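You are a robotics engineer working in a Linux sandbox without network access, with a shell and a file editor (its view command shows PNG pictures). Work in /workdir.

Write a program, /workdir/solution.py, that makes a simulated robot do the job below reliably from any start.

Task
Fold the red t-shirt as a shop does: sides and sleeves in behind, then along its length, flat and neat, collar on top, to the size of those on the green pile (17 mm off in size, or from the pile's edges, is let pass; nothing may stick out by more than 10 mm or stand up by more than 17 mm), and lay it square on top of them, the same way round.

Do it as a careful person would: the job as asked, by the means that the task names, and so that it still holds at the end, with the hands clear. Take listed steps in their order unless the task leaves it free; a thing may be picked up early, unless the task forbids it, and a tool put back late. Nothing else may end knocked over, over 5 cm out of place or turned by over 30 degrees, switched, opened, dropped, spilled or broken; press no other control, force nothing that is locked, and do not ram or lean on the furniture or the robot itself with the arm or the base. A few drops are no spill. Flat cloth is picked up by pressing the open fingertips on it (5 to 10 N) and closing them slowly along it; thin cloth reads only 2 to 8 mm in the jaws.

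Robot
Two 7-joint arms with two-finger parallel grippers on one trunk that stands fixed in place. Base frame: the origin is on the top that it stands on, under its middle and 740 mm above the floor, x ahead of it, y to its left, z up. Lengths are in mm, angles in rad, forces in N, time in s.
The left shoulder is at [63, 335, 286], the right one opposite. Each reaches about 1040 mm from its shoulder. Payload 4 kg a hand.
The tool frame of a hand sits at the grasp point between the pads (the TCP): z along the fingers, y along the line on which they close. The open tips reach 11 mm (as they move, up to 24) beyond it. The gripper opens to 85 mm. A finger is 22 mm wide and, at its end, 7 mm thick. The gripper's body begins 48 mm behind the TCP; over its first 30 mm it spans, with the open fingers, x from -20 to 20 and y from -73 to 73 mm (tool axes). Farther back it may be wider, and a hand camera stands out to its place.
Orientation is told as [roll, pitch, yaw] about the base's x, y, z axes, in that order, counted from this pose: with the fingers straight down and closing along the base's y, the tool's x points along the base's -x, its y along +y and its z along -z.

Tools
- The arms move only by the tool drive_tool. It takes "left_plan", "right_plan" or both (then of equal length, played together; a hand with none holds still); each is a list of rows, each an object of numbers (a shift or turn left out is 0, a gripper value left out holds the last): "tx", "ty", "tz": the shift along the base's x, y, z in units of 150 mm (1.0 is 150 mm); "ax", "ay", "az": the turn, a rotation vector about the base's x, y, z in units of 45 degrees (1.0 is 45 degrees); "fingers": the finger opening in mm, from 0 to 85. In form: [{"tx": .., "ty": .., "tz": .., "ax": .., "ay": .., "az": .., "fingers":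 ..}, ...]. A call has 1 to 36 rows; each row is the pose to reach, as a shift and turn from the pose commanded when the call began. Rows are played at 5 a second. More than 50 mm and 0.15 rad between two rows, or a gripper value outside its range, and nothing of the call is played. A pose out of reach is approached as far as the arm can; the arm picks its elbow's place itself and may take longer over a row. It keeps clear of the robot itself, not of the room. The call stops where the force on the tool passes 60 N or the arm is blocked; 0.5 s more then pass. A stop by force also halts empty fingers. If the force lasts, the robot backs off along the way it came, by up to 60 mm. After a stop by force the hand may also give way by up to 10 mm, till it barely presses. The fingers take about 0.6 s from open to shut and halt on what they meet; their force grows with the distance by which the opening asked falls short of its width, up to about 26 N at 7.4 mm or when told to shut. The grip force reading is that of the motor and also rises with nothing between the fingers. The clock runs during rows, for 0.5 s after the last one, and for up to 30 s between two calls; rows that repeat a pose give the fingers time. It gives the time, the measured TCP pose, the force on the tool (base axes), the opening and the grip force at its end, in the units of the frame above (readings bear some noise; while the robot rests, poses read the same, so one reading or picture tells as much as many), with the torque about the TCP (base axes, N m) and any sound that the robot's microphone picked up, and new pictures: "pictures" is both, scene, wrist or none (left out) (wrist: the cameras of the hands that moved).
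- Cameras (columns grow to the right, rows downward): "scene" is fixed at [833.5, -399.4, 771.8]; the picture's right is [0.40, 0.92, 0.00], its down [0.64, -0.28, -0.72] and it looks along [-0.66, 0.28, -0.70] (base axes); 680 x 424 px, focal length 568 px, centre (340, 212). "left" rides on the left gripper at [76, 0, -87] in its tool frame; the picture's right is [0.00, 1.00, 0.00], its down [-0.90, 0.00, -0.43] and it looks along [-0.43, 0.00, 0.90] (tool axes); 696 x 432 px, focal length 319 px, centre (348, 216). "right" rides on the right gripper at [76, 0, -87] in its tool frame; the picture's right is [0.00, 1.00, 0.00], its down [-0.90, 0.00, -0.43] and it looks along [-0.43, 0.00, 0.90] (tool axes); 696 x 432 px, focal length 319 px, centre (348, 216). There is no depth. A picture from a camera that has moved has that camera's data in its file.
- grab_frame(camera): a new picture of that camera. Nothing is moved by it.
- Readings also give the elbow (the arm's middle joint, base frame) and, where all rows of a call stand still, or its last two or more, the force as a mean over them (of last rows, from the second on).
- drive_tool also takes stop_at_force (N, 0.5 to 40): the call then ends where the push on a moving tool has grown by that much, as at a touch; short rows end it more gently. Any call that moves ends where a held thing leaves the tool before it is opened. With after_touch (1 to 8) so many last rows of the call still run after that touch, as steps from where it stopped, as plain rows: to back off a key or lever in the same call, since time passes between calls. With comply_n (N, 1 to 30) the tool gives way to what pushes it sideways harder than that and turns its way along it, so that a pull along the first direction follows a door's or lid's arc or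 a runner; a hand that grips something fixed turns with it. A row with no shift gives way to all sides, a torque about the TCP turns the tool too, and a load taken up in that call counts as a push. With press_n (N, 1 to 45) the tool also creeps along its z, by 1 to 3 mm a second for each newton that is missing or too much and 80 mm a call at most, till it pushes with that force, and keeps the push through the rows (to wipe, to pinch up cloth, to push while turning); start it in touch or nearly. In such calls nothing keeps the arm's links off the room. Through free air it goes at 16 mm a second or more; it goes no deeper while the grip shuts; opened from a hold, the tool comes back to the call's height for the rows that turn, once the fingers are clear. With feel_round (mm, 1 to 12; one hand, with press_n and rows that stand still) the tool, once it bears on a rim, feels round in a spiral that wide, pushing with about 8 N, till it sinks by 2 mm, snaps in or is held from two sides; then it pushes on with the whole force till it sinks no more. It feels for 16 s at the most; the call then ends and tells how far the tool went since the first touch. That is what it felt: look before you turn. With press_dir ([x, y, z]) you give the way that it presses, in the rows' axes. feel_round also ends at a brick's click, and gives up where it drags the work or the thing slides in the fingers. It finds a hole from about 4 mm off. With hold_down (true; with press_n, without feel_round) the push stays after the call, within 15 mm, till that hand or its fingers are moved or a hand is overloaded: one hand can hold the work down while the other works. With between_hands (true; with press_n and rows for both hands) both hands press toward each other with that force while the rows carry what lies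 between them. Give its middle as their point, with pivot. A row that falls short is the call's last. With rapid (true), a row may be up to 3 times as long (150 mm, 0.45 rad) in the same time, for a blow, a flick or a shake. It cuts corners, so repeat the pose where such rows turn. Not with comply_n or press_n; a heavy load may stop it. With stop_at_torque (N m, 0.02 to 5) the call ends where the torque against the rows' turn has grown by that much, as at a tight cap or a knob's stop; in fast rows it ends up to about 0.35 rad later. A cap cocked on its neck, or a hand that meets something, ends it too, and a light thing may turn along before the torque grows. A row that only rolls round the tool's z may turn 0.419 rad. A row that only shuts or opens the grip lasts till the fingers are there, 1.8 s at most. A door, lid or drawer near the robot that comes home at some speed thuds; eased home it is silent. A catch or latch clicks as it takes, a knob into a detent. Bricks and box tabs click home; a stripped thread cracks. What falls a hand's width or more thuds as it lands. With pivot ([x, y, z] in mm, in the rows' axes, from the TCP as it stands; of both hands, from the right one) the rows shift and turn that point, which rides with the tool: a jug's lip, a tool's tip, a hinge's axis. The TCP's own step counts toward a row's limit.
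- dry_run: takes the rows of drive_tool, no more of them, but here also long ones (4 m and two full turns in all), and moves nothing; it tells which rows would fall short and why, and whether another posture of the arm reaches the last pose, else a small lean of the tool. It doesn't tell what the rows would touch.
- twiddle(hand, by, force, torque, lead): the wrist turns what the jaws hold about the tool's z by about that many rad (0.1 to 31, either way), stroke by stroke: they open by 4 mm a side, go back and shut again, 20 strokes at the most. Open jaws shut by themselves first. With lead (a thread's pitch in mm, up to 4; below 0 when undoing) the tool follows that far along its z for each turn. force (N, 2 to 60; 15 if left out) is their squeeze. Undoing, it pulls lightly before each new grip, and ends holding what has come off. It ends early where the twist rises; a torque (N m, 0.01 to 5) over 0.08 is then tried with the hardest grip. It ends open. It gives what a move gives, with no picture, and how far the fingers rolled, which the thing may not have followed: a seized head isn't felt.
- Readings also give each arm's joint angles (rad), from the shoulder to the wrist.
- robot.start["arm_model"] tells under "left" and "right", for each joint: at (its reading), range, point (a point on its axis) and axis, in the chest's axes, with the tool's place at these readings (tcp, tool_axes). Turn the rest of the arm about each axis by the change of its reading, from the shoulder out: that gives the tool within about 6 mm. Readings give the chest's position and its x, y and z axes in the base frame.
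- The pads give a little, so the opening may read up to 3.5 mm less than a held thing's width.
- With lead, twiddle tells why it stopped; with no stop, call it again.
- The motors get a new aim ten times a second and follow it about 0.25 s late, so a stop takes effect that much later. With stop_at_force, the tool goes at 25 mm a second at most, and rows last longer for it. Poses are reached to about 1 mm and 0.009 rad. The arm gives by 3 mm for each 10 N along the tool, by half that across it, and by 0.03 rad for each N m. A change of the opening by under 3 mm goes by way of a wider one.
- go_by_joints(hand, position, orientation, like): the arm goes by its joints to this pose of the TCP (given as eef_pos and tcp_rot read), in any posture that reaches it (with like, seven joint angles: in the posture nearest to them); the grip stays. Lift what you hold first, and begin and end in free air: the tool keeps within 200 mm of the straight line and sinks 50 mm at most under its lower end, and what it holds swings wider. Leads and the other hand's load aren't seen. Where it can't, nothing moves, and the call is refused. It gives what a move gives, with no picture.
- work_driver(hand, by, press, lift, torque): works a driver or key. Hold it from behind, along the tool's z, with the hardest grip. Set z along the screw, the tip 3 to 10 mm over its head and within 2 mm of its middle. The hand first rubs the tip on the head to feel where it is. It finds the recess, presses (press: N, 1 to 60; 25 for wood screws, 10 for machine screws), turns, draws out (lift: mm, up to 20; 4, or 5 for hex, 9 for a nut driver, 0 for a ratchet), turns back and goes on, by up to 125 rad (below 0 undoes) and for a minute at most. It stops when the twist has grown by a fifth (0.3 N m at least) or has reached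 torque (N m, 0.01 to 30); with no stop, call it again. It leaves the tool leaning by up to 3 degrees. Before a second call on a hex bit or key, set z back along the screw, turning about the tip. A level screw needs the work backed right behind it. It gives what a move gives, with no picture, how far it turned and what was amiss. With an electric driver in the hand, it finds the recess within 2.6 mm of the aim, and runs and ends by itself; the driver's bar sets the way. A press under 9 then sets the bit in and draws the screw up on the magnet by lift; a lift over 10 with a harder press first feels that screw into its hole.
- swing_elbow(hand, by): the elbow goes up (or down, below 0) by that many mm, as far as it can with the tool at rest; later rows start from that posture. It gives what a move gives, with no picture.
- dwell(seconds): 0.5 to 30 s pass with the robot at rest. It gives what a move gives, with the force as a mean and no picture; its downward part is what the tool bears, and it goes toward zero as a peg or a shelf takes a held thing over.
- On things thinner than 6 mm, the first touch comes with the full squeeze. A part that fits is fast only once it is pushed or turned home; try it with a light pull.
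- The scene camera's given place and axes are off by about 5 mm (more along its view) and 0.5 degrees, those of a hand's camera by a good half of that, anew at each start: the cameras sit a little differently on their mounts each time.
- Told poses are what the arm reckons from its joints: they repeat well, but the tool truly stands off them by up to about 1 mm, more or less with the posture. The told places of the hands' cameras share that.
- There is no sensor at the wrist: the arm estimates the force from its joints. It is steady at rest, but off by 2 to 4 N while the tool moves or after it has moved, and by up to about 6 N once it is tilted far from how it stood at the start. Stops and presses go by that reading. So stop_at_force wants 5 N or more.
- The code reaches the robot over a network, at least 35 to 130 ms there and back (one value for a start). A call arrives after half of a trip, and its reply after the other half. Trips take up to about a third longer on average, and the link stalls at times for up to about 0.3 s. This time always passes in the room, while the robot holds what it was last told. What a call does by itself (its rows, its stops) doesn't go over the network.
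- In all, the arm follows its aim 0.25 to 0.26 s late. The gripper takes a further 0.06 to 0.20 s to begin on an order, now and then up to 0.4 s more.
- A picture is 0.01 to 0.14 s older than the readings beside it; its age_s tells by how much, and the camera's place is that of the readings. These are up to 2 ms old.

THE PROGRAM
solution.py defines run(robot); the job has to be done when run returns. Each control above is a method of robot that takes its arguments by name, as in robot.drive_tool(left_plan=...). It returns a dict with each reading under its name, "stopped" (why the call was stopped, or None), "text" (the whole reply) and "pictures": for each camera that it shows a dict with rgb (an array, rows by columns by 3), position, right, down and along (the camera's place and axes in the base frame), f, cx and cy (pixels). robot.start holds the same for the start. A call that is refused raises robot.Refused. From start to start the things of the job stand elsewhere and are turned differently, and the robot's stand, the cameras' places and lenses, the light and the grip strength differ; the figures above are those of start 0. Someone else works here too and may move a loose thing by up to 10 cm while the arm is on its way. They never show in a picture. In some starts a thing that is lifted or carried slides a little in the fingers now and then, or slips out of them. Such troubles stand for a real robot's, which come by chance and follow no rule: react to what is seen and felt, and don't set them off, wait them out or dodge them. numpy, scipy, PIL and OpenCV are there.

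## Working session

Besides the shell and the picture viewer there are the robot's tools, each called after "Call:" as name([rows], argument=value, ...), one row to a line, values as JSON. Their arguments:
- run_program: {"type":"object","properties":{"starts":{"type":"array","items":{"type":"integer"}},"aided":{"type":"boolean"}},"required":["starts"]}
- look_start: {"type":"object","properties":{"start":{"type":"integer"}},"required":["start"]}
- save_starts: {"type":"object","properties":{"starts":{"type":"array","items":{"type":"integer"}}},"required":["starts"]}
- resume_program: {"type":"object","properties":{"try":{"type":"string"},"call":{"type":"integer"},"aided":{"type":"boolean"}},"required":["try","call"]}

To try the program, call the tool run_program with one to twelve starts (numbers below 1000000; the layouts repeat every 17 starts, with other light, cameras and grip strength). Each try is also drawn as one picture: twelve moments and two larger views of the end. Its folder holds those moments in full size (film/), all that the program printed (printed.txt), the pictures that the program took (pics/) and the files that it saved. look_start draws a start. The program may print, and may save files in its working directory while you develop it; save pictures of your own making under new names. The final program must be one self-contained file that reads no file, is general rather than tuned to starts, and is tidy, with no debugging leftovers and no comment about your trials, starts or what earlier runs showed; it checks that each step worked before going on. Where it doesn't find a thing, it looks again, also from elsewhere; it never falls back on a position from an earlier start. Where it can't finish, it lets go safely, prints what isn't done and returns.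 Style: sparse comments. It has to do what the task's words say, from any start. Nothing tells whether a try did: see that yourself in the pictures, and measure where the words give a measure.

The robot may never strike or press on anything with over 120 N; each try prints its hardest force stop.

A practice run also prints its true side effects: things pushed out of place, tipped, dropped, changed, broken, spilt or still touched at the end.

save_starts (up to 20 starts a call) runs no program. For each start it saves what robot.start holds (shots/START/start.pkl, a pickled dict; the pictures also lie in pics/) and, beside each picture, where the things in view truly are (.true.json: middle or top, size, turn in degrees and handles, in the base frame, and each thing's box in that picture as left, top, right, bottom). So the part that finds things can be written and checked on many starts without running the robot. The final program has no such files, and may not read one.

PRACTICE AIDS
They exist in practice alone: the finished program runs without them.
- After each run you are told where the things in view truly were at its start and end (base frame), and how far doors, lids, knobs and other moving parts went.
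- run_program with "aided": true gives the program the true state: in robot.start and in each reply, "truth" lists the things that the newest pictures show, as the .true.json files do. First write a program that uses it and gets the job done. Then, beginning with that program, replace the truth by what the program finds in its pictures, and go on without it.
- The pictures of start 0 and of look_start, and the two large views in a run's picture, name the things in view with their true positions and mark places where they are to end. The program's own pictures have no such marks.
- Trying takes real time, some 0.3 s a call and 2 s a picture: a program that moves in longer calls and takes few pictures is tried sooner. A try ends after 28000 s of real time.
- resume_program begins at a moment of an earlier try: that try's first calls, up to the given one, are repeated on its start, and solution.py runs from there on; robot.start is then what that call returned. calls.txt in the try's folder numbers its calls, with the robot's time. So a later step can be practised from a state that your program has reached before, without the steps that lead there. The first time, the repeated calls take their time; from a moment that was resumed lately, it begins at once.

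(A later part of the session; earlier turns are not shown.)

```bash
cd /workdir; cat dev/p1_motion.py dev/p2_see.py
```

```text
"""Spreads a crumpled t-shirt, folds it as a shop does and lays it on the pile."""
import itertools

import cv2
import numpy as np
from scipy import ndimage, optimize
from scipy.spatial.transform import Rotation

HANDS = ("left", "right")
DOWN = np.diag([-1.0, 1.0, -1.0])
TIP = 24.0                          # shut fingertips beyond the TCP
ROOM_LEFT, ROOM_BACK = 440.0, -190.0  # the arms stay inside these planes
STEP, TURN = 47.0, 8.0              # mm and degrees in one row
CLEAR = 130.0                       # fingertip height for free travel


class Trouble(Exception):
    """A step did not work; the job goes on from a fresh look."""


# ---------------------------------------------------------------- geometry

def unit(deg):
    return np.array([np.cos(np.radians(deg)), np.sin(np.radians(deg))])


def heading(v):
    return np.degrees(np.arctan2(v[1], v[0]))


def nearest(deg, to, period=360.0):
    return to + (deg - to + period / 2) % period - period / 2


def norm(v):
    return np.linalg.norm(v, axis=-1)


def spin(axis, rad):
    x, y, z = axis
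    k = np.array([[0, -z, y], [z, 0, -x], [-y, x, 0]])
    return np.eye(3) + np.sin(rad) * k + (1 - np.cos(rad)) * k @ k


def pose(xy, z, yaw, lean=(0.0, 0.0), width=0.0):
    """Fingertip point, yaw, lean (degrees, the way the fingers point) and opening."""
    return np.array([xy[0], xy[1], z, yaw, lean[0], lean[1], width], float)


def tilt(lean):
    size = norm(lean)
    return spin(np.array([lean[1], -lean[0], 0]) / size, np.radians(size)) if size > 1e-9 else np.eye(3)


def tool(p):
    axes = tilt(p[4:6]) @ spin((0, 0, 1), np.radians(p[3])) @ DOWN
    return p[:3] - TIP * axes[:, 2], axes


def changed(p, xy=None, z=None, yaw=None, lean=None, width=None):
    p = p.copy()
    for where, value in ((slice(0, 2), xy), (2, z), (3, yaw), (slice(4, 6), lean), (6, width)):
        if value is not None:
            p[where] = value
    return p


def rows_through(start, marks):
    """Rows for the hands from `start` through marks, each {hand: pose} with an optional "rows" or "step"."""
    rows = {h: [] for h in start}
    last = dict(start)
    for mark in marks:
        goal = {h: mark.get(h, last[h]) for h in start}
        n = mark.get("rows", 1)
        for h in start:
            shift = norm(tool(goal[h])[0] - tool(last[h])[0])
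            n = max(n, shift / mark.get("step", STEP), norm(goal[h][3:6] - last[h][3:6]) / TURN)
        n = int(np.ceil(n - 1e-6))
        for h in start:
            rows[h] += [last[h] + (goal[h] - last[h]) * (i + 1) / n for i in range(n)]
        last = goal
    return rows


# ---------------------------------------------------------------- arms

class Arm:
    """Kinematics and a ball model of one arm."""
    LINKS = ((0, 1, (0.25, 0.5, 0.75), 52), (0, 1, (1.0,), 70), (1, 2, (0.25, 0.5, 0.75), 52), (1, 2, (1.0,), 58),
             (2, 3, (0.18, 0.36, 0.54, 0.7), 47))
    ON_TOOL = np.array([[68, 0, -90, 27], [52, 0, -160, 44], [-48, 0, -95, 27], [0, 30, -45, 28], [0, -30, -45, 28], [0, 0, 0, 22]], float)

    def __init__(self, start, hand):
        model = start["arm_model"][hand]
        chest = np.array(start["chest position"])
        self.at, self.limit = np.array(model["at"]), np.array(model["range"])
        self.points = np.array(model["point"]) + chest
        self.axes = np.array(model["axis"]) / norm(np.array(model["axis"]))[:, None]
        self.tcp, self.tool_axes = np.array(model["tcp"]) + chest, np.array(model["tool_axes"]).T
        tcp, self.upright, points, axes = self.forward(np.zeros(7))
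        self.sign = np.sign(axes[:, 1] + axes[:, 2])
        self.shoulder = np.r_[points[0, :2], points[1, 2]]
        self.upper, self.fore, self.hand = np.diff([points[1, 2], points[3, 2], points[5, 2], tcp[2]])

    def forward(self, q):
        turn, shift, points, axes = np.eye(3), np.zeros(3), [], []
        for point, axis, angle in zip(self.points, self.axes, q - self.at):
            points.append(turn @ point + shift)
            axes.append(turn @ axis)
            turn = turn @ spin(axis, angle)
            shift = points[-1] - turn @ point
        return turn @ self.tcp + shift, turn @ self.tool_axes, np.array(points), np.array(axes)

    def solve(self, q, p):
        """The least joint motion from q to pose p, as the arm itself moves; None if it falls short."""
        goal, goal_axes = tool(p)
        for _ in range(14):
            tcp, frame, points, axes = self.forward(q)
            d = goal_axes @ frame.T
            miss = np.r_[(goal - tcp) / 300, (d - d.T)[(2, 0, 1), (1, 2, 0)] / 2]
            if np.abs(miss).max() < 3e-3:
                return q
            jac = np.vstack([np.cross(axes, tcp - points).T / 300, axes.T])
            move = jac.T @ np.linalg.solve(jac @ jac.T + 1e-3 * np.eye(6), miss)
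            q = q + move * min(1, 0.3 / np.abs(move).max())
        return None

    def posture(self, p, swivel):
        """Joint angles at pose p with the elbow `swivel` degrees off its highest place."""
        tcp, frame = tool(p)
        reach = tcp - self.hand * frame[:, 2] - self.shoulder
        far = norm(reach)
        along = (far ** 2 + self.upper ** 2 - self.fore ** 2) / (2 * far)
        if abs(along) >= self.upper:
            return None
        reach /= far
        up = np.array([0, 0, 1]) - reach[2] * reach
        up = spin(reach, np.radians(swivel)) @ up / norm(up)
        elbow = along * reach + np.sqrt(self.upper ** 2 - along ** 2) * up
        u, v = elbow / self.upper, (far * reach - elbow) / self.fore
        hinge = np.cross(u, v) / norm(np.cross(u, v))

        def joints(m):
            a, b, c = np.arctan2(m[1, 2], m[0, 2]), np.arccos(np.clip(m[2, 2], -1, 1)), np.arctan2(m[2, 1], -m[2, 0])
            return np.array([a, b, c]), np.array([a - np.pi * np.sign(a), -b, c - np.pi * np.sign(c)])

        first = min(joints(np.c_[np.cross(hinge, u), hinge, u]), key=lambda j: abs(j[0]) + abs(j[2]))
        last = min(joints(np.c_[np.cross(hinge, v), hinge, v].T @ frame @ self.upright.T), key=lambda j: abs(j[0]))
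        return self.solve(self.sign * np.r_[first, np.arccos(u @ v), last], p)

    def balls(self, q):
        tcp, frame, points, _ = self.forward(q)
        knots = (points[1], points[3], points[5], tcp)
        balls = [np.r_[knots[a] + t * (knots[b] - knots[a]), r] for a, b, ts, r in self.LINKS for t in ts]
        return np.vstack([balls, np.c_[tcp + self.ON_TOOL[:, :3] @ frame.T, self.ON_TOOL[:, 3]]])

    def column(self):
        return np.array([[*self.shoulder[:2], z, r] for z, r in ((20, 48), (80, 48), (140, 48), (200, 52), (280, 66))])

    def slack(self, q):
        """Room left in the joints, in mm-like units."""
        return 300 * (np.minimum(q - self.limit[:, 0], self.limit[:, 1] - q).min() - 0.05)


def gap(a, b):
    """Least distance between two sets of balls, row by row."""
    return (norm(a[..., :, None, :3] - b[..., None, :, :3]) - a[..., :, None, 3] - b[..., None, :, 3]).min()


class Rig:
    """Both arms: plans postures that keep clear of the room and of each other, and plays rows."""

    def __init__(self, robot):
        self.robot, self.reply = robot, robot.start
        self.arm = {h: Arm(robot.start, h) for h in HANDS}
        mast = [[0, 0, 40, 55], [-60, 0, 70, 45]] + [[0, 0, z, 22] for z in range(100, 1000, 40)]
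        self.trunk = np.vstack([mast] + [a.column() for a in self.arm.values()])
        self.pose = {h: self.measured(h) for h in HANDS}

    def joints(self, hand):
        return np.array(self.reply[hand + "_joint angles"], float)

    def width(self, hand):
        return self.reply[hand + "_width"]

    def measured(self, hand, like=None):
        frame = Rotation.from_euler("xyz", self.reply[hand + "_tcp_rot"]).as_matrix() @ DOWN
        lean = np.degrees(np.arccos(np.clip(-frame[2, 2], -1, 1))) * unit(heading(frame[:, 2]))
        yaw = heading((tilt(lean).T @ frame @ DOWN)[:, 0])
        tip = np.array(self.reply[hand + "_eef_pos"]) + TIP * frame[:, 2]
        if like is None:
            return pose(tip, tip[2], yaw, lean, min(85, self.width(hand)))
        return pose(tip, tip[2], nearest(yaw, like[3]), lean, like[6])

    def reachable(self, hand, p, along=None):
        """p with the nearest lean (changed only along that heading, if given) that suits the arm's elbow and wrist."""
        arm, steps = self.arm[hand], np.arange(-90, 91, 2.0)
        extra = np.stack(np.meshgrid(steps, steps), -1).reshape(-1, 2) if along is None else steps[:, None] * unit(along)
        lean = p[4:6] + extra
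        size = np.radians(norm(lean))
        way = np.c_[np.radians(lean) * np.sinc(size / np.pi)[:, None], -np.cos(size)]
        wrist = p[:3] - (arm.hand + TIP) * way - arm.shoulder
        far = norm(wrist)[:, None]
        up = (0, 0, 1) - wrist * wrist[:, 2:] / far ** 2
        part = np.clip((far ** 2 + arm.upper ** 2 - arm.fore ** 2) / (2 * far), -arm.upper, arm.upper)
        fore = wrist * (1 - part / far) - np.sqrt(arm.upper ** 2 - part ** 2) * up / norm(up)[:, None]
        good = ((far[:, 0] > 276) & (far[:, 0] < 700) & (size < np.radians(56)) & ((fore * way).sum(1) > -0.25 * arm.fore)
                & (wrist[:, :2] @ unit(heading(p[:2] - arm.shoulder[:2])) > 120))
        return changed(p, lean=lean[np.argmin(norm(extra) + 1e3 * ~good)])

    def room(self, hand, qs):
        """Balls along a run of postures, and the least clearance to joint ends, walls and trunk."""
        arm = self.arm[hand]
        balls = np.array([arm.balls(q) for q in qs])
        return balls, min(min(arm.slack(q) for q in qs) + 10, gap(balls[:, 2:], self.trunk[None]),
                          (ROOM_LEFT - balls[:, 1:, 1] - balls[:, 1:, 3]).min(), (balls[..., 0] - balls[..., 3] - ROOM_BACK).min())

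    def follow(self, hand, q, path, parts):
        """The postures that the arm passes along a path, with each leg cut in so many parts; None if it falls short."""
        qs = []
        for p in path[:1] + [a + (b - a) * (k + 1) / parts for a, b in zip(path, path[1:]) for k in range(parts)]:
            q = self.arm[hand].solve(q, p)
            if q is None:
                return None
            qs.append(q)
        return np.array(qs)

    def choose(self, options, fixed=()):
        """For each hand one of its paths (all equally long) and a first posture, with the most clearance.

        Hands in `fixed` keep their present posture. Returns the clearance and {hand: (index of the path, posture)}.
        """
        found = {}
        for hand, paths in options.items():
            runs = []
            for i, path in enumerate(paths):
                for swivel in (0,) if hand in fixed else (0, -18, 18, -36, 36, -55, 55):
                    q = self.joints(hand) if hand in fixed else self.arm[hand].posture(path[0], swivel)
                    qs = None if q is None else self.follow(hand, q, path, 3)
                    if qs is not None:
                        balls, clear = self.room(hand, qs)
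                        twist = np.maximum(np.abs(qs[:, (0, 2)]) - 1.5, 0).max()
                        cost = 0.12 * abs(swivel) + 1.5 * np.abs(q - self.joints(hand)).max() + 2 * i + 25 * twist
                        runs.append((clear, cost, i, q, balls, qs[-1]))
            found[hand] = []
            for clear, cost, i, q, balls, last in sorted(runs, key=lambda f: f[1] - min(f[0], 40))[:7]:
                fine = self.follow(hand, q, paths[i], 8) if len(paths[i]) > 1 else [last]
                if fine is not None:
                    found[hand].append((clear - 60 * max(np.abs(fine[-1] - last).max() - 0.15, 0), cost, i, q, balls))
        best = (-1e9, -1e9, None)
        for combo in itertools.product(*found.values()):
            clear = min(f[0] for f in combo)
            if len(combo) == 2:
                clear = min(clear, gap(combo[0][4], combo[1][4]))
            score = min(clear, 12) * 5 + min(clear, 40) - sum(f[1] for f in combo)
            if score > best[0]:
                best = (score, clear, {h: f[2:4] for h, f in zip(found, combo)})
        return best[1:]

    def play(self, rows, pictures=None, exact=True):
        """Plays rows; raises Trouble where the robot stops or falls short."""
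        count = len(next(iter(rows.values())))
        for first in range(0, count, 36):
            call = {}
            for hand in rows:
                tcp0, frame0 = tool(self.pose[hand])
                plan = []
                for i, p in enumerate(rows[hand][first:first + 36]):
                    tcp, frame = tool(p)
                    shift = (tcp - tcp0) / 150
                    turn = Rotation.from_matrix(frame @ frame0.T).as_rotvec() / (np.pi / 4)
                    plan.append(dict(zip(("tx", "ty", "tz", "ax", "ay", "az", "fingers"), map(float, np.r_[shift, turn, np.clip(p[6], 0, 85)]))))
                call[hand + "_plan"] = plan
                self.pose[hand] = p.copy()
            if pictures and first + 36 >= count:
                call["pictures"] = pictures
            self.reply = self.robot.drive_tool(**call)
            self.settle(rows)
        return self.reply

    def settle(self, hands):
        short = False
        for hand in hands:
            now = self.measured(hand, self.pose[hand])
            off = norm(now[:3] - self.pose[hand][:3]) > 14 or norm(now[3:6] - self.pose[hand][3:6]) > 5
            if off or self.reply["stopped"]:
                self.pose[hand], short = now, True
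        if short:
            raise Trouble("a move fell short: %s" % self.reply["stopped"])

    def move(self, *marks, pictures=None):
        hands = [h for h in HANDS if any(h in m for m in marks)]
        return self.play(rows_through({h: self.pose[h] for h in hands}, marks), pictures)

    def swing_clearance(self, hand, q0, q1, other):
        qs = [q0 + (q1 - q0) * t for t in np.linspace(0, 1, 11)]
        balls, clear = self.room(hand, qs[1:])
        low = (balls[:, -1, 2] - 90).min()
        return min(clear, low, gap(balls, other[None]))

    def travel(self, goals):
        """Takes empty hands by their joints to {hand: (pose, posture)}, in an order and by ways that are clear."""
        low = {h: self.reachable(h, changed(self.pose[h], z=CLEAR)) for h in goals if self.pose[h][2] < CLEAR - 15}
        if low:
            self.move(low)
        now = {h: self.joints(h) for h in HANDS}
        plans = []
        for order in itertools.permutations(goals):
            for via in itertools.chain(*(itertools.combinations(order, n) for n in range(len(order) + 1))):
                legs = [(h, *self.rest(h)) for h in via] + [(h, *goals[h]) for h in order]
                q, clear = dict(now), 25.0
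                for hand, _, to in legs:
                    other = other_hand(hand)
                    clear = min(clear, self.swing_clearance(hand, q[hand], to, self.arm[other].balls(q[other])))
                    q[hand] = to
                plans.append((min(clear, 5) * 10 + clear - 25 * len(via), legs))
                if clear > 5 and not via:
                    break
        for hand, p, q in max(plans, key=lambda plan: plan[0])[1]:
            self.swing(hand, p, q)

    def swing(self, hand, p, q):
        if np.abs(q - self.joints(hand)).max() > 0.03:
            tcp, frame = tool(p)
            try:
                self.reply = self.robot.go_by_joints(hand=hand, position=tcp.tolist(), like=q.tolist(),
                                                     orientation=Rotation.from_matrix(frame @ DOWN).as_euler("xyz").tolist())
            except self.robot.Refused as why:
                raise Trouble("no way for the %s arm: %s" % (hand, why))
            self.pose[hand] = changed(p, width=self.pose[hand][6])
            self.settle([hand])
        else:
            self.pose[hand][3] = nearest(self.pose[hand][3], p[3])

    def rest(self, hand):
        """A pose and posture out of the other arm's way."""
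        p = pose((520, 190), 300, 150) if hand == "left" else pose((440, -500), 280, 180)
        return p, self.arm[hand].posture(p, 0)


def other_hand(hand):
    return HANDS[hand == "left"]


# ---------------------------------------------------------------- pictures

ORIGIN = np.array([-60, -700])      # base x, y of a map's first row and column; 1 mm a cell
SHAPE = (700, 1160)
# One open finger as the hand's camera sees it, in focal lengths from the picture's middle
FINGER = np.array([(0.30, 0.11), (0.50, 0.11), (0.52, 0.28), (0.56, 0.37), (0.86, 0.38), (1.5, 0.55), (1.5, 0.8),
                   (0.0, 0.8), (0.0, 0.59), (0.36, 0.59), (0.39, 0.50), (0.29, 0.25)])


def project(picture, points):
    v = np.asarray(points, float) - picture["position"]
    depth = np.maximum(v @ np.asarray(picture["along"]), 1e-3)
    return (picture["cx"] + picture["f"] * (v @ np.asarray(picture["right"])) / depth,
            picture["cy"] + picture["f"] * (v @ np.asarray(picture["down"])) / depth, depth)


def hidden_by(picture, balls, width):
    """The pixels that the robot itself covers."""
    hidden = np.zeros(picture["rgb"].shape[:2], np.uint8)
    for u, v, depth, r in zip(*project(picture, balls[:, :3]), balls[:, 3]):
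        if depth > r and abs(u) + abs(v) < 4000:
            cv2.circle(hidden, (int(u), int(v)), int(1.1 * picture["f"] * r / depth), 1, -1)
    finger = np.maximum(FINGER - (0.0044 * (85 - width), 0.0008 * (85 - width)), 0)
    for side in (-1, 1):
        cv2.fillPoly(hidden, [(finger * (side, 1) * picture["f"] + (picture["cx"], picture["cy"])).astype(np.int32)], 1)
    return hidden


def cells(mask):
    return np.argwhere(mask) + ORIGIN


def value_at(grid, points):
    index = np.clip(np.round(points - ORIGIN).astype(int), 0, np.array(SHAPE) - 1)
    return grid[index[..., 0], index[..., 1]]


def filled(polygon):
    return cv2.fillPoly(np.zeros(SHAPE, np.uint8), [np.round(polygon - ORIGIN)[:, ::-1].astype(np.int32)], 1).astype(bool)


def largest(mask):
    count, labels, stats, _ = cv2.connectedComponentsWithStats(mask.astype(np.uint8))
    return labels == 1 + np.argmax(stats[1:, 4]) if count > 1 else mask.astype(bool)


def grown(mask, radius):
    return cv2.distanceTransform((~mask).astype(np.uint8), cv2.DIST_L2, 5) <= radius


def opened(mask, radius):
    return grown(~grown(~mask, radius), radius)


def resampled(loop, step):
    """Evenly spaced points along a closed line that runs anticlockwise, and their outward normals."""
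    loop = np.vstack([loop, loop[:1]]).astype(float)
    run = np.r_[0, np.cumsum(norm(np.diff(loop, axis=0)))]
    at = np.linspace(0, run[-1], max(8, int(run[-1] / step)), endpoint=False)
    points = np.c_[np.interp(at, run, loop[:, 0]), np.interp(at, run, loop[:, 1])]
    way = np.roll(points, -1, 0) - np.roll(points, 1, 0)
    return points, way[:, ::-1] * (1, -1) / np.maximum(norm(way), 1e-6)[:, None]


def border(mask, step=4):
    loops = cv2.findContours(mask.astype(np.uint8), cv2.RETR_EXTERNAL, cv2.CHAIN_APPROX_NONE)[0]
    loop = max(loops, key=len)[:, 0, ::-1] + ORIGIN
    return resampled(ndimage.gaussian_filter1d(loop.astype(float), 2, axis=0, mode="wrap"), step)


class Map:
    """A picture laid out on the level plane at height z."""

    def __init__(self, picture, z, hidden):
        self.picture, self.z, self.hidden = picture, z, hidden
        x, y = np.meshgrid(*(o + np.arange(n) for o, n in zip(ORIGIN, SHAPE)), indexing="ij")
        u, v, _ = project(picture, np.stack([x, y, np.full(SHAPE, z)], -1))
        u, v = (np.clip(w - 0.5, -9, 2000).astype(np.float32) for w in (u, v))
        rgb = cv2.GaussianBlur(np.asarray(picture["rgb"], np.float32), (0, 0), 0.7)
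        self.rgb = cv2.remap(rgb, u, v, cv2.INTER_LINEAR)
        self.seen = cv2.remap(1 - hidden, u, v, cv2.INTER_NEAREST).astype(bool)

    def red(self):
        r, g, b = self.rgb.transpose(2, 0, 1)
        return (r > 1.5 * g + 4) & (r > 1.45 * b + 4) & (g - b < 0.25 * (r - b))

    def green(self):
        r, g, b = self.rgb.transpose(2, 0, 1)
        return (g > 1.3 * r + 3) & (g > 1.08 * b + 2)

    def white(self):
        return self.rgb.min(2) > 0.6 * self.rgb.max(2) + 10

    def shirt(self):
        return ndimage.binary_fill_holes(largest(opened(self.red(), 2)))


# ---------------------------------------------------------------- the shirt's outline

# Half of the flat shirt: u to the side, v from the collar's tips toward the hem
HALF = np.array([(0, 16), (24, 12), (47, 0), (57, 7), (132, 30), (240, 97), (193, 178), (155, 160), (152, 405), (0, 405)], float)
LENGTH, HEM_CORNER = HALF[-1, 1], HALF[-2]
OUTLINE, NORMALS = resampled(np.vstack([HALF, HALF[-2:0:-1] * (-1, 1)]), 6)
FLAT_AREA = cv2.contourArea(OUTLINE.astype(np.float32))
U, V = np.abs(OUTLINE[:, 0]), OUTLINE[:, 1]
NECK, TOP, HEM, SLEEVES = (U < 60) & (V < 40), (U < 150) & (V < 60), V > 300, U > 160


class Frame:
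    """A place on the table and a turn in degrees."""

    def __init__(self, origin, turn):
        self.origin, self.turn = np.asarray(origin, float), turn
        self.axes = np.array([unit(turn), unit(turn + 90)])

    def out(self, local):
        return self.origin + np.asarray(local, float) @ self.axes

    def into(self, points):
        return (np.asarray(points, float) - self.origin) @ self.axes.T


def matched(frame, points, normals):
    """For each point of the outline the nearest border point that faces the same way, and its distance."""
    apart = norm(frame.out(OUTLINE)[:, None] - points[None]) + 1e3 * (NORMALS @ frame.axes @ normals.T < 0.6)
    return apart.argmin(1), apart.min(1)


def refined(frame, points, normals, weight):
    for reach in (25, 20, 15, 12, 10, 8, 8):
        index, off = matched(frame, points, normals)
        w = np.sqrt(weight / (1 + (off / reach) ** 4))
        arm, n = OUTLINE @ frame.axes, NORMALS @ frame.axes
        rows = np.c_[n, (arm[:, 0] * n[:, 1] - arm[:, 1] * n[:, 0]) / 200] * w[:, None]
        miss = ((points[index] - frame.out(OUTLINE)) * n).sum(1) * w
        step = np.linalg.solve(rows.T @ rows + 0.2 * np.eye(3), rows.T @ miss)
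        frame = Frame(frame.origin + step[:2], frame.turn + np.degrees(step[2] / 200))
    return frame


def fit_outline(mask, seen, weight):
    """Lays the flat shirt's outline on the border of the mask, as far as that shows it.

    Returns the frame and each outline point's distance from the border (nan where it is out of sight).
    """
    points, normals = border(mask)
    clear = value_at(seen, points + 5 * normals)
    points, normals, body = points[clear], normals[clear], cells(mask)[::97]
    middle, centre = weight @ OUTLINE / weight.sum(), body.mean(0)
    guesses = []
    for turn in range(0, 360, 5):
        axes = Frame((0, 0), turn).axes
        i, j = np.nonzero(NORMALS @ axes @ normals.T > 0.93)
        votes = np.histogram2d(*(points[j] - (OUTLINE[i] - middle) @ axes - centre).T, 100, [(-400, 400)] * 2, weights=weight[i])[0]
        votes = ndimage.gaussian_filter(votes, 0.9)
        best = np.array(np.unravel_index(votes.argmax(), votes.shape))
        guesses.append((votes.max(), Frame(centre + 8 * best - 396 - middle @ axes, turn)))
    peaks = [g for k, g in enumerate(guesses) if g[0] >= max(guesses[k - 1][0], guesses[(k + 1) % 72][0])]
    fits = []
    for _, frame in sorted(peaks, key=lambda g: -g[0])[:6]:
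        frame = refined(frame, points, normals, weight)
        off = matched(frame, points, normals)[1]
        outside = 1 - value_at(grown(filled(frame.out(OUTLINE)), 15), body).mean()
        fits.append((weight @ np.exp(-(off / 10) ** 2) / weight.sum() - 1.5 * outside, frame, off))
    _, frame, off = max(fits, key=lambda f: f[0])
    return frame, np.where(value_at(seen, frame.out(OUTLINE + 5 * NORMALS)), off, np.nan)


def share(off, part, within):
    """The share of a part of the outline that lies that near the border."""
    off = off[part & ~np.isnan(off)]
    return (off < within).sum() / max(len(off), 0.7 * part.sum())


def tip_of(mask, score):
    """The point of the mask that scores highest, and the way it points."""
    points = cells(mask)
    tip = points[np.argmax(score(points))]
    way = tip - points[norm(points - tip) < 45].mean(0)
    return tip.astype(float), way / max(norm(way), 1e-6)


class Shirt:
    """What one look shows of the red shirt."""

    def __init__(self, view):
        self.view, self.mask = view, view.shirt()
        self.area = self.mask.sum() / FLAT_AREA
        self.face_up = (self.mask & view.white()).sum() > 400

    def fit(self, weight):
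        return fit_outline(self.mask, self.view.seen, weight)

    def on_border(self, point):
        points = border(self.mask, 2)[0]
        return points[norm(points - point).argmin()]

    def corner(self, near, way):
        return tip_of(self.mask, lambda p: p @ way - 1e3 * (norm(p - near) > 40))[0]


def drift(mask, view, spot, reach=22, size=50):
    """How far the cloth round a spot lies in a near view from where the mask has it; None if it is not there."""
    grid = np.stack(np.meshgrid(*[np.arange(-size - reach, size + reach + 1)] * 2, indexing="ij"), -1) + spot
    inner = grid[reach:-reach, reach:-reach]
    now, seen = (value_at(m, inner).astype(np.float32) for m in (view.red() | view.white() & grown(mask, 3), view.seen))
    if seen.mean() < 0.15:
        return np.zeros(2)
    wrong = cv2.matchTemplate(value_at(mask, grid).astype(np.float32), now, cv2.TM_SQDIFF, mask=seen) / seen.sum()
    shifts = reach - np.stack(np.indices(wrong.shape), -1)
    best = np.unravel_index((wrong + 0.0015 * norm(shifts)).argmin(), wrong.shape)
    return shifts[best].astype(float) if wrong[best] < 0.13 and np.abs(shifts[best]).max() < reach else None
```

```bash
cd /workdir; cat dev/p3_hands.py dev/p4_spread.py; cat dev/wrap.py dev/build.sh
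```

```text
# ---------------------------------------------------------------- handling cloth

class Hands(Rig):
    """Looks, pinches, carries and lets go."""

    def approach(self, options, fixed=(), view_of=None):
        """Chooses among the paths and takes the free hands to their beginning; an idle hand stays or gets out of the way."""
        clear, paths, goals = self.plan(options, fixed, view_of)
        print("approach clear %.0f" % clear, {h: g[1] for h, g in goals.items()})
        if clear < -12:
            raise Trouble("out of reach")
        self.travel(goals)
        return paths

    def plan(self, options, fixed=(), view_of=None):
        n = len(next(iter(options.values()))[0])
        idle = [h for h in HANDS if h not in options]
        trial = dict(options, **{h: [[self.pose[h]] * n] for h in idle})
        clear, chosen = self.choose(trial, list(fixed) + idle)
        if idle and idle[0] not in fixed:
            balls = self.arm[idle[0]].balls(self.joints(idle[0]))
            if clear < 25 or view_of is not None and (norm(balls[:, :2] - view_of) - balls[:, 3] < 330 - 0.3 * balls[:, 2]).any():
                trial[idle.pop()] = [[self.rest(other_hand(*options))[0]] * n]
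                clear, chosen = self.choose(trial, fixed)
        if chosen is None:
            return -1e9, None, {}
        paths = {h: trial[h][chosen[h][0]] for h in trial}
        return clear, {h: paths[h] for h in options}, {h: (paths[h][0], chosen[h][1]) for h in paths if h not in fixed and h not in idle}

    def seen_by(self, hand, z):
        picture = self.reply["pictures"][hand]
        balls = [self.arm[h].balls(self.joints(h))[:4 if h == hand else None] for h in HANDS]
        return Map(picture, z, hidden_by(picture, np.vstack(balls + [self.trunk]), self.pose[hand][6]))

    def look(self, hand, xy, z, yaws=(180,), plane=4.0, fixed=()):
        """A view straight down from a camera about 120 mm over fingertips at this place."""
        paths = [[self.reachable(hand, pose(xy, z, yaw, -20 * unit(yaw), 85))] for yaw in yaws]
        self.approach({hand: paths}, fixed, np.asarray(xy) + (70, 0))
        self.move({hand: changed(self.pose[hand], width=85), "rows": 1 if self.width(hand) > 80 else 5}, pictures="wrist")
        return self.seen_by(hand, plane)

    def hover(self, paths, mask):
        """Comes down over the pinches (each path's second pose) and tells how far off the cloth lies there."""
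        over = {h: changed(p[1], z=p[1][2] + 55) for h, p in paths.items()}
        self.move(over, over, pictures="wrist")
        offs = {h: drift(mask, self.seen_by(h, p[1][2] + 4), p[1][:2]) for h, p in paths.items()}
        print("drift", offs)
        if any(off is None for off in offs.values()):
            raise Trouble("the shirt is no longer where it was seen")
        return offs

    def pinch(self, spots, press=1.0):
        self.move({h: changed(p, z=p[2] + 10) for h, p in spots.items()}, {h: changed(p, z=p[2] - press) for h, p in spots.items()})
        self.move({**{h: changed(p, z=p[2] - press + 2, width=0) for h, p in spots.items()}, "rows": 5},
                  {**{h: changed(p, z=p[2] - press + 3, width=0) for h, p in spots.items()}, "rows": 2})
        self.check_hold(spots)

    def take(self, paths, mask):
        offs = self.hover(paths, mask)
        self.pinch({h: changed(p[1], xy=p[1][:2] + offs[h]) for h, p in paths.items()})
        return offs

    def check_hold(self, hands):
        for hand in hands:
            if self.width(hand) < 0.8:
                raise Trouble("no cloth in the %s hand" % hand)

    def carry(self, paths, first, last=None, pictures=None):
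        self.move(*({h: changed(p, width=0) for h, p in zip(paths, poses)} for poses in list(zip(*paths.values()))[first:last]), pictures=pictures)
        self.check_hold(paths)

    def release(self, hands, width=36):
        at = {h: self.pose[h] for h in hands}
        back = {h: changed(p, xy=p[:2] - 40 * tool(p)[1][:2, 2], z=p[2] + 45, width=width) for h, p in at.items()}
        self.move({**{h: changed(p, z=p[2] + 1, width=width) for h, p in at.items()}, "rows": 2},
                  {**{h: changed(p, z=p[2] + 2, width=width) for h, p in at.items()}, "rows": 2}, back,
                  {h: self.reachable(h, changed(p, z=max(CLEAR, p[2]), width=85)) for h, p in back.items()})

    def let_go(self):
        """Lowers whatever the hands still hold and opens them."""
        shut = [h for h in HANDS if self.pose[h][6] < 20 or self.pose[h][2] < CLEAR - 15]
        held = {h: self.reachable(h, changed(self.pose[h], z=75)) for h in shut if 0.8 < self.width(h) < 25 and self.pose[h][2] > 90}
        for step in (lambda: held and self.move(held), lambda: shut and self.release(shut)):
            try:
                step()
            except Trouble as trouble:
                print(trouble)


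def yaws_for(closing):
    """The hand's yaws at which the fingers close along this heading."""
    first = nearest(closing + 90, 180, 180)
    return first, first - 180, first + 180


# ---------------------------------------------------------------- spreading

SIDE = {"left": -1, "right": 1}         # which side of the outline each hand takes, face down
FLAT = Frame((250, -22), 195)           # where the shirt is spread
TURNING_PLACE = np.array([345.0, -190.0])


class Spreader(Hands):
    def survey(self):
        for xy in ((240, -190), (330, -330), (330, -20)):
            shirt = Shirt(self.look("right", xy, 510))
            if shirt.area > 0.08:
                return shirt
        raise Trouble("the red shirt is not in sight")

    def laying(self, grips, span, hang, end, way, across):
        """Paths that lift the cloth at two grips (place, closing heading, opening), turn it until the left hand
        stands toward `across`, and draw it out on the table toward `way` until the hands' middle is at `end`."""
        line = grips["left"][0] - grips["right"][0]
        middle, angle = grips["right"][0] + line / 2, nearest(heading(line), 90)
        stations = [(middle + t * (TURNING_PLACE - middle), z * (hang + 30), angle + s * (across - angle), 0)
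                    for t, z, s in ((0.1, 0.15, 0), (0.6, 0.6, 0.1), (1, 1, 0.3), (1, 1, 0.55), (1, 1, 0.8), (1, 1, 1))]
        stations += [(end - back * unit(way), z, across, 25) for back, z in
                     ((hang + 45, hang + 12), (hang - 25, hang - 35), (0.6 * hang, 0.57 * hang), (0.3 * hang, 0.27 * hang), (30, 22), (0, 12))]
        options = {}
        for hand, (spot, closing, width) in grips.items():
            options[hand] = []
            for yaw in yaws_for(closing):
                path = [self.reachable(hand, pose(spot, z, yaw, width=width), yaw) for z in (CLEAR, 0)]
                for centre, z, a, lean in stations:
                    place = centre - SIDE[hand] * span / 2 * unit(a)
                    path.append(self.reachable(hand, pose(place, z, yaw + a - angle, -lean * unit(way))))
                options[hand].append(path)
        return options

    def lay(self, choices, mask):
        """Lifts and lays the shirt by the first of the choices that the arms can do."""
        clears = [self.plan(options)[0] for options in choices]
        print("choices", clears)
        paths = self.approach(choices[int(np.argmax(np.minimum(clears, 3)))])
        self.take(paths, mask)
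        self.carry(paths, 2, 9, pictures="scene")
        self.carry(paths, 9)
        self.release(HANDS)

    def by_shoulders(self, shirt, frame):
        u, inside, width = self.var.get("u", 125), self.var.get("inside", 8), self.var.get("w", 40)
        spots = {s: shirt.on_border(frame.out((s * u, 28))) + inside * frame.axes[1] for s in (-1, 1)}
        span = min(max(norm(spots[1] - spots[-1]), 2 * u - 15), 2 * u + 5) + self.var.get("span", 0)
        choices = []
        for flip in (-1, 1) if shirt.face_up else (1, -1):
            grips = {h: (spots[flip * SIDE[h]], frame.turn + self.var.get("closing", 90), width) for h in HANDS}
            choices.append(self.laying(grips, span, LENGTH - 35, FLAT.out((0, 25)), FLAT.turn - 90, FLAT.turn - 180))
        self.lay(choices, shirt.mask)

    def by_hem(self, shirt, frame):
        spots = {s: shirt.corner(frame.out(HEM_CORNER * (s, 1)), (s, 1) @ frame.axes) - (10 * s, 16) @ frame.axes for s in (-1, 1)}
        choices = []
        for flip in (-1, 1) if shirt.face_up else (1, -1):
            grips = {h: (spots[flip * SIDE[h]], frame.turn, 40) for h in HANDS}
            choices.append(self.laying(grips, norm(spots[1] - spots[-1]) + 5, LENGTH - 5, FLAT.out((0, LENGTH + 10)), FLAT.turn + 90, FLAT.turn - 180))
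        self.lay(choices, shirt.mask)

    def by_far_ends(self, shirt, attempt):
        """Hangs the heap from a tip and draws it out in a line, then spreads it between that tip and the line's far end."""
        mask = opened(shirt.mask, 5)
        middle = cells(mask).mean(0)
        tip, way = tip_of(mask, lambda p: norm(p - middle) + 0.6 * min(attempt, 1) * (p - middle) @ unit(140 * attempt))
        spot, paths = tip - 18 * way, []

        def spread(hand, yaw, span):
            return [self.reachable(hand, pose((x, -195 - SIDE[hand] * span / 2), z, yaw, (0, lean * SIDE[hand])))
                    for x, z, lean in ((400, 300, 20), (475, 370, 20), (465, 290, 20), (345, 170, 10), (225, 45, 0))]

        for yaw in yaws_for(heading(way) + 90):
            end = nearest(90, yaw + nearest(-90 - heading(way), 0), 180)
            for end in (end, end - 180, end + 180):
                line = (pose(spot + (40, 0), 140, yaw), pose((340, -45), 490, end, (0, 20)), pose((345, -70), 400, end, (0, 20)),
                        pose((400, -490), 35, end, (0, 15)))
                paths.append([self.reachable("right", pose(spot, z, yaw, width=44), yaw) for z in (CLEAR, 0)] +
                             [self.reachable("right", p) for p in line] + spread("right", end, 440))
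        paths = self.approach({"right": paths})
        self.take(paths, shirt.mask)
        self.carry(paths, 2, 6)
        held = self.pose["right"]
        mask = self.look("left", (390, -90), 280, yaws=(180, 90), fixed=["right"]).shirt()
        if mask.sum() < 2000:
            raise Trouble("the line of cloth is not in sight")
        tip, way = tip_of(mask, lambda p: norm(p - held[:2]))
        spot = tip - 18 * way
        span = norm(np.r_[spot, 0] - held[:3]) + 5
        left = [[self.reachable("left", pose(spot, z, yaw, width=44), yaw) for z in (CLEAR, 0, 60)] + spread("left", nearest(90, yaw, 180), span)
                for yaw in yaws_for(heading(way) + 90)]
        paths = self.approach({"left": left, "right": [[held, held, changed(held, z=70)] + spread("right", held[3], span)]}, ["right"])
        self.take({"left": paths["left"]}, mask)
        self.carry(paths, 2)
        self.release(HANDS)

    def spread_step(self, shirt, attempt):
        """One step toward a flat shirt, by the best part of it that shows."""
        whole, off = shirt.fit(np.ones(len(U)))
        top, top_off = shirt.fit(0.1 + TOP + NECK)
        hem, hem_off = shirt.fit(0.1 + HEM)
        agree = abs(nearest(top.turn - whole.turn, 0)) < 20
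        print("area %.2f all %.2f neck %.2f top %.2f hem %.2f/%.2f agree %d up %d" % (shirt.area, share(off, U > -1, 10), share(top_off, NECK, 7), share(top_off, TOP, 12),
              share(hem_off, HEM, 12), share(hem_off, V > 400, 10), agree, shirt.face_up), whole.origin, whole.turn % 360)
        if agree and shirt.area > 0.32 and (share(top_off, TOP, 12) > 0.93 or share(off, U > -1, 10) > 0.48 and share(top_off, TOP, 12) > 0.7):
            self.by_shoulders(shirt, top)
            return "shoulders"
        if shirt.area > 0.42 and share(hem_off, V > 400, 10) > 0.9 and share(hem_off, HEM, 12) > 0.68:
            self.by_hem(shirt, hem)
            return "hem"
        self.by_far_ends(shirt, attempt)
        return "ends"
import os, sys, time, json, pickle, traceback
import numpy as np
np.set_printoptions(precision=1, suppress=True, linewidth=200)
class Logged:
    def __init__(self, robot, var):
        self._r, self.var, self.start, self.Refused = robot, var, robot.start, robot.Refused
        self.t0 = time.time(); self.n = 0; self.truth = {}; self.note(robot.start)
    def note(self, r):
        for th in r.get("truth") or []:
            self.truth[th["name"]] = th
    def shirt(self):
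        return self.truth["red t-shirt"]
    def __getattr__(self, name):
        f = getattr(self._r, name)
        def call(**kw):
            r = f(**kw); self.n += 1; self.note(r)
            if name == "dry_run": print("#%d dry" % self.n, r["text"]); return r
            hands = [h for h in ("left", "right") if h + "_plan" in kw or kw.get("hand") == h]
            s = "#%d %s t%.1f r%.0f" % (self.n, name[:5], r.get("time", 0), time.time() - self.t0)
            for h in hands:
                s += " | %s %s F%s w%.1f/%.0f" % (h[0], np.round(r[h + "_eef_pos"]).astype(int).tolist(), np.round(r[h + "_force"]).astype(int).tolist(), r[h + "_width"], r[h + "_finger_force"])
            if r.get("pictures"): s += " pics:" + ",".join(r["pictures"])
            if r.get("stopped"): s += " STOPPED " + r["stopped"]
            for line in r.get("text", "").split("\n"):
                if "leant" in line or "out of reach" in line or ("sound" in line) or "heard" in line or "would" in line or "left the" in line: s += " !! " + line
            print(s)
            th = [t for t in r.get("truth") or [] if t["name"] == "red t-shirt"]
            if th and str(th) != getattr(self, "_last", None) and any(r[h + "_width"] < 20 or r[h + "_eef_pos"][2] < 170 for h in hands):
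                self._last = str(th); t = th[0]
                print("      T", np.array(t.get("own_corners", []), int).tolist(), "neck", t.get("neck"), "top", t.get("top_z"), "open", t.get("lies_open"), {k: v for k, v in t.items() if k not in ("own_corners", "neck", "top_z", "lies_open", "name", "corners", "centre")})
            sys.stdout.flush()
            return r
        return call
def wrapped(run, robot, variants):
    import re
    m = re.search(r"start(\d+)", os.getcwd())
    s = int(m.group(1)) if m else getattr(robot, "s", 0)
    out = sys.stdout
    if "runs" in os.getcwd(): sys.stdout = open("log.txt", "w")
    try:
        run(Logged(robot, variants.get(s, {})))
    except Exception:
        traceback.print_exc(file=sys.stdout); print(traceback.format_exc()[-300:], file=out)
    finally:
        sys.stdout.flush(); sys.stdout = out
#!/bin/bash
# usage: build.sh "variants dict" parts...
v="$1"; shift
cd /workdir/dev; cat "$@" > /workdir/solution.py
cat >> /workdir/solution.py <<EOT


_run = run
def run(robot):
    import sys
    sys.path.insert(0, "/workdir/dev")
    from wrap import wrapped
    wrapped(_run, robot, $v)
EOT
```

Call:
resume_program(try="009_start26", call=52, aided=true)

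```text
start 26: the program ran to its end; ended at 183 s after 1 calls; force stops 0; side effects: none; picture: runs/010_start26/film.png
truly, at the start (base frame, mm): red t-shirt middle [282.0, -39.0, 26.0], its own corners (two of the hem, then the upper outer ends) [[265.0, -30.0, 1.0], [291.0, -92.0, 1.0], [308.0, -130.0, 5.0], [226.0, 42.0, 1.0]], the middle of its top edge [267.0, -153.0, 1.0], 24% lying open; folded t-shirt middle [324.0, 226.0, 31.0], turned 85.0 degrees; folded t-shirt middle [314.0, 228.0, 10.0], turned 82.0 degrees; battery cover middle [147.0, -550.0, 16.0], turned 180.0 degrees
truly, at the end (base frame, mm): red t-shirt middle [372.0, -189.0, 8.0], its own corners (two of the hem, then the upper outer ends) [[337.0, -421.0, 2.0], [439.0, -406.0, 2.0], [325.0, -74.0, 2.0], [385.0, -72.0, 17.0]], the middle of its top edge [342.0, 2.0, 2.0], 55% lying open; folded t-shirt middle [324.0, 226.0, 31.0], turned 85.0 degrees; folded t-shirt middle [314.0, 228.0, 10.0], turned 82.0 degrees
wrap.py", line 41, in wrapped
    run(Logged(robot, variants.get(s, {})))
    ~~~^^^^^^^^^^^^^^^^^^^^^^^^^^^^^^^^^^^^
  File "solution.py", line 802, in run
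    paths = g.approach(options)
  File "solution.py", line 569, in approach
    raise Trouble("out of reach")
<run_path>.Trouble: out of reach
```

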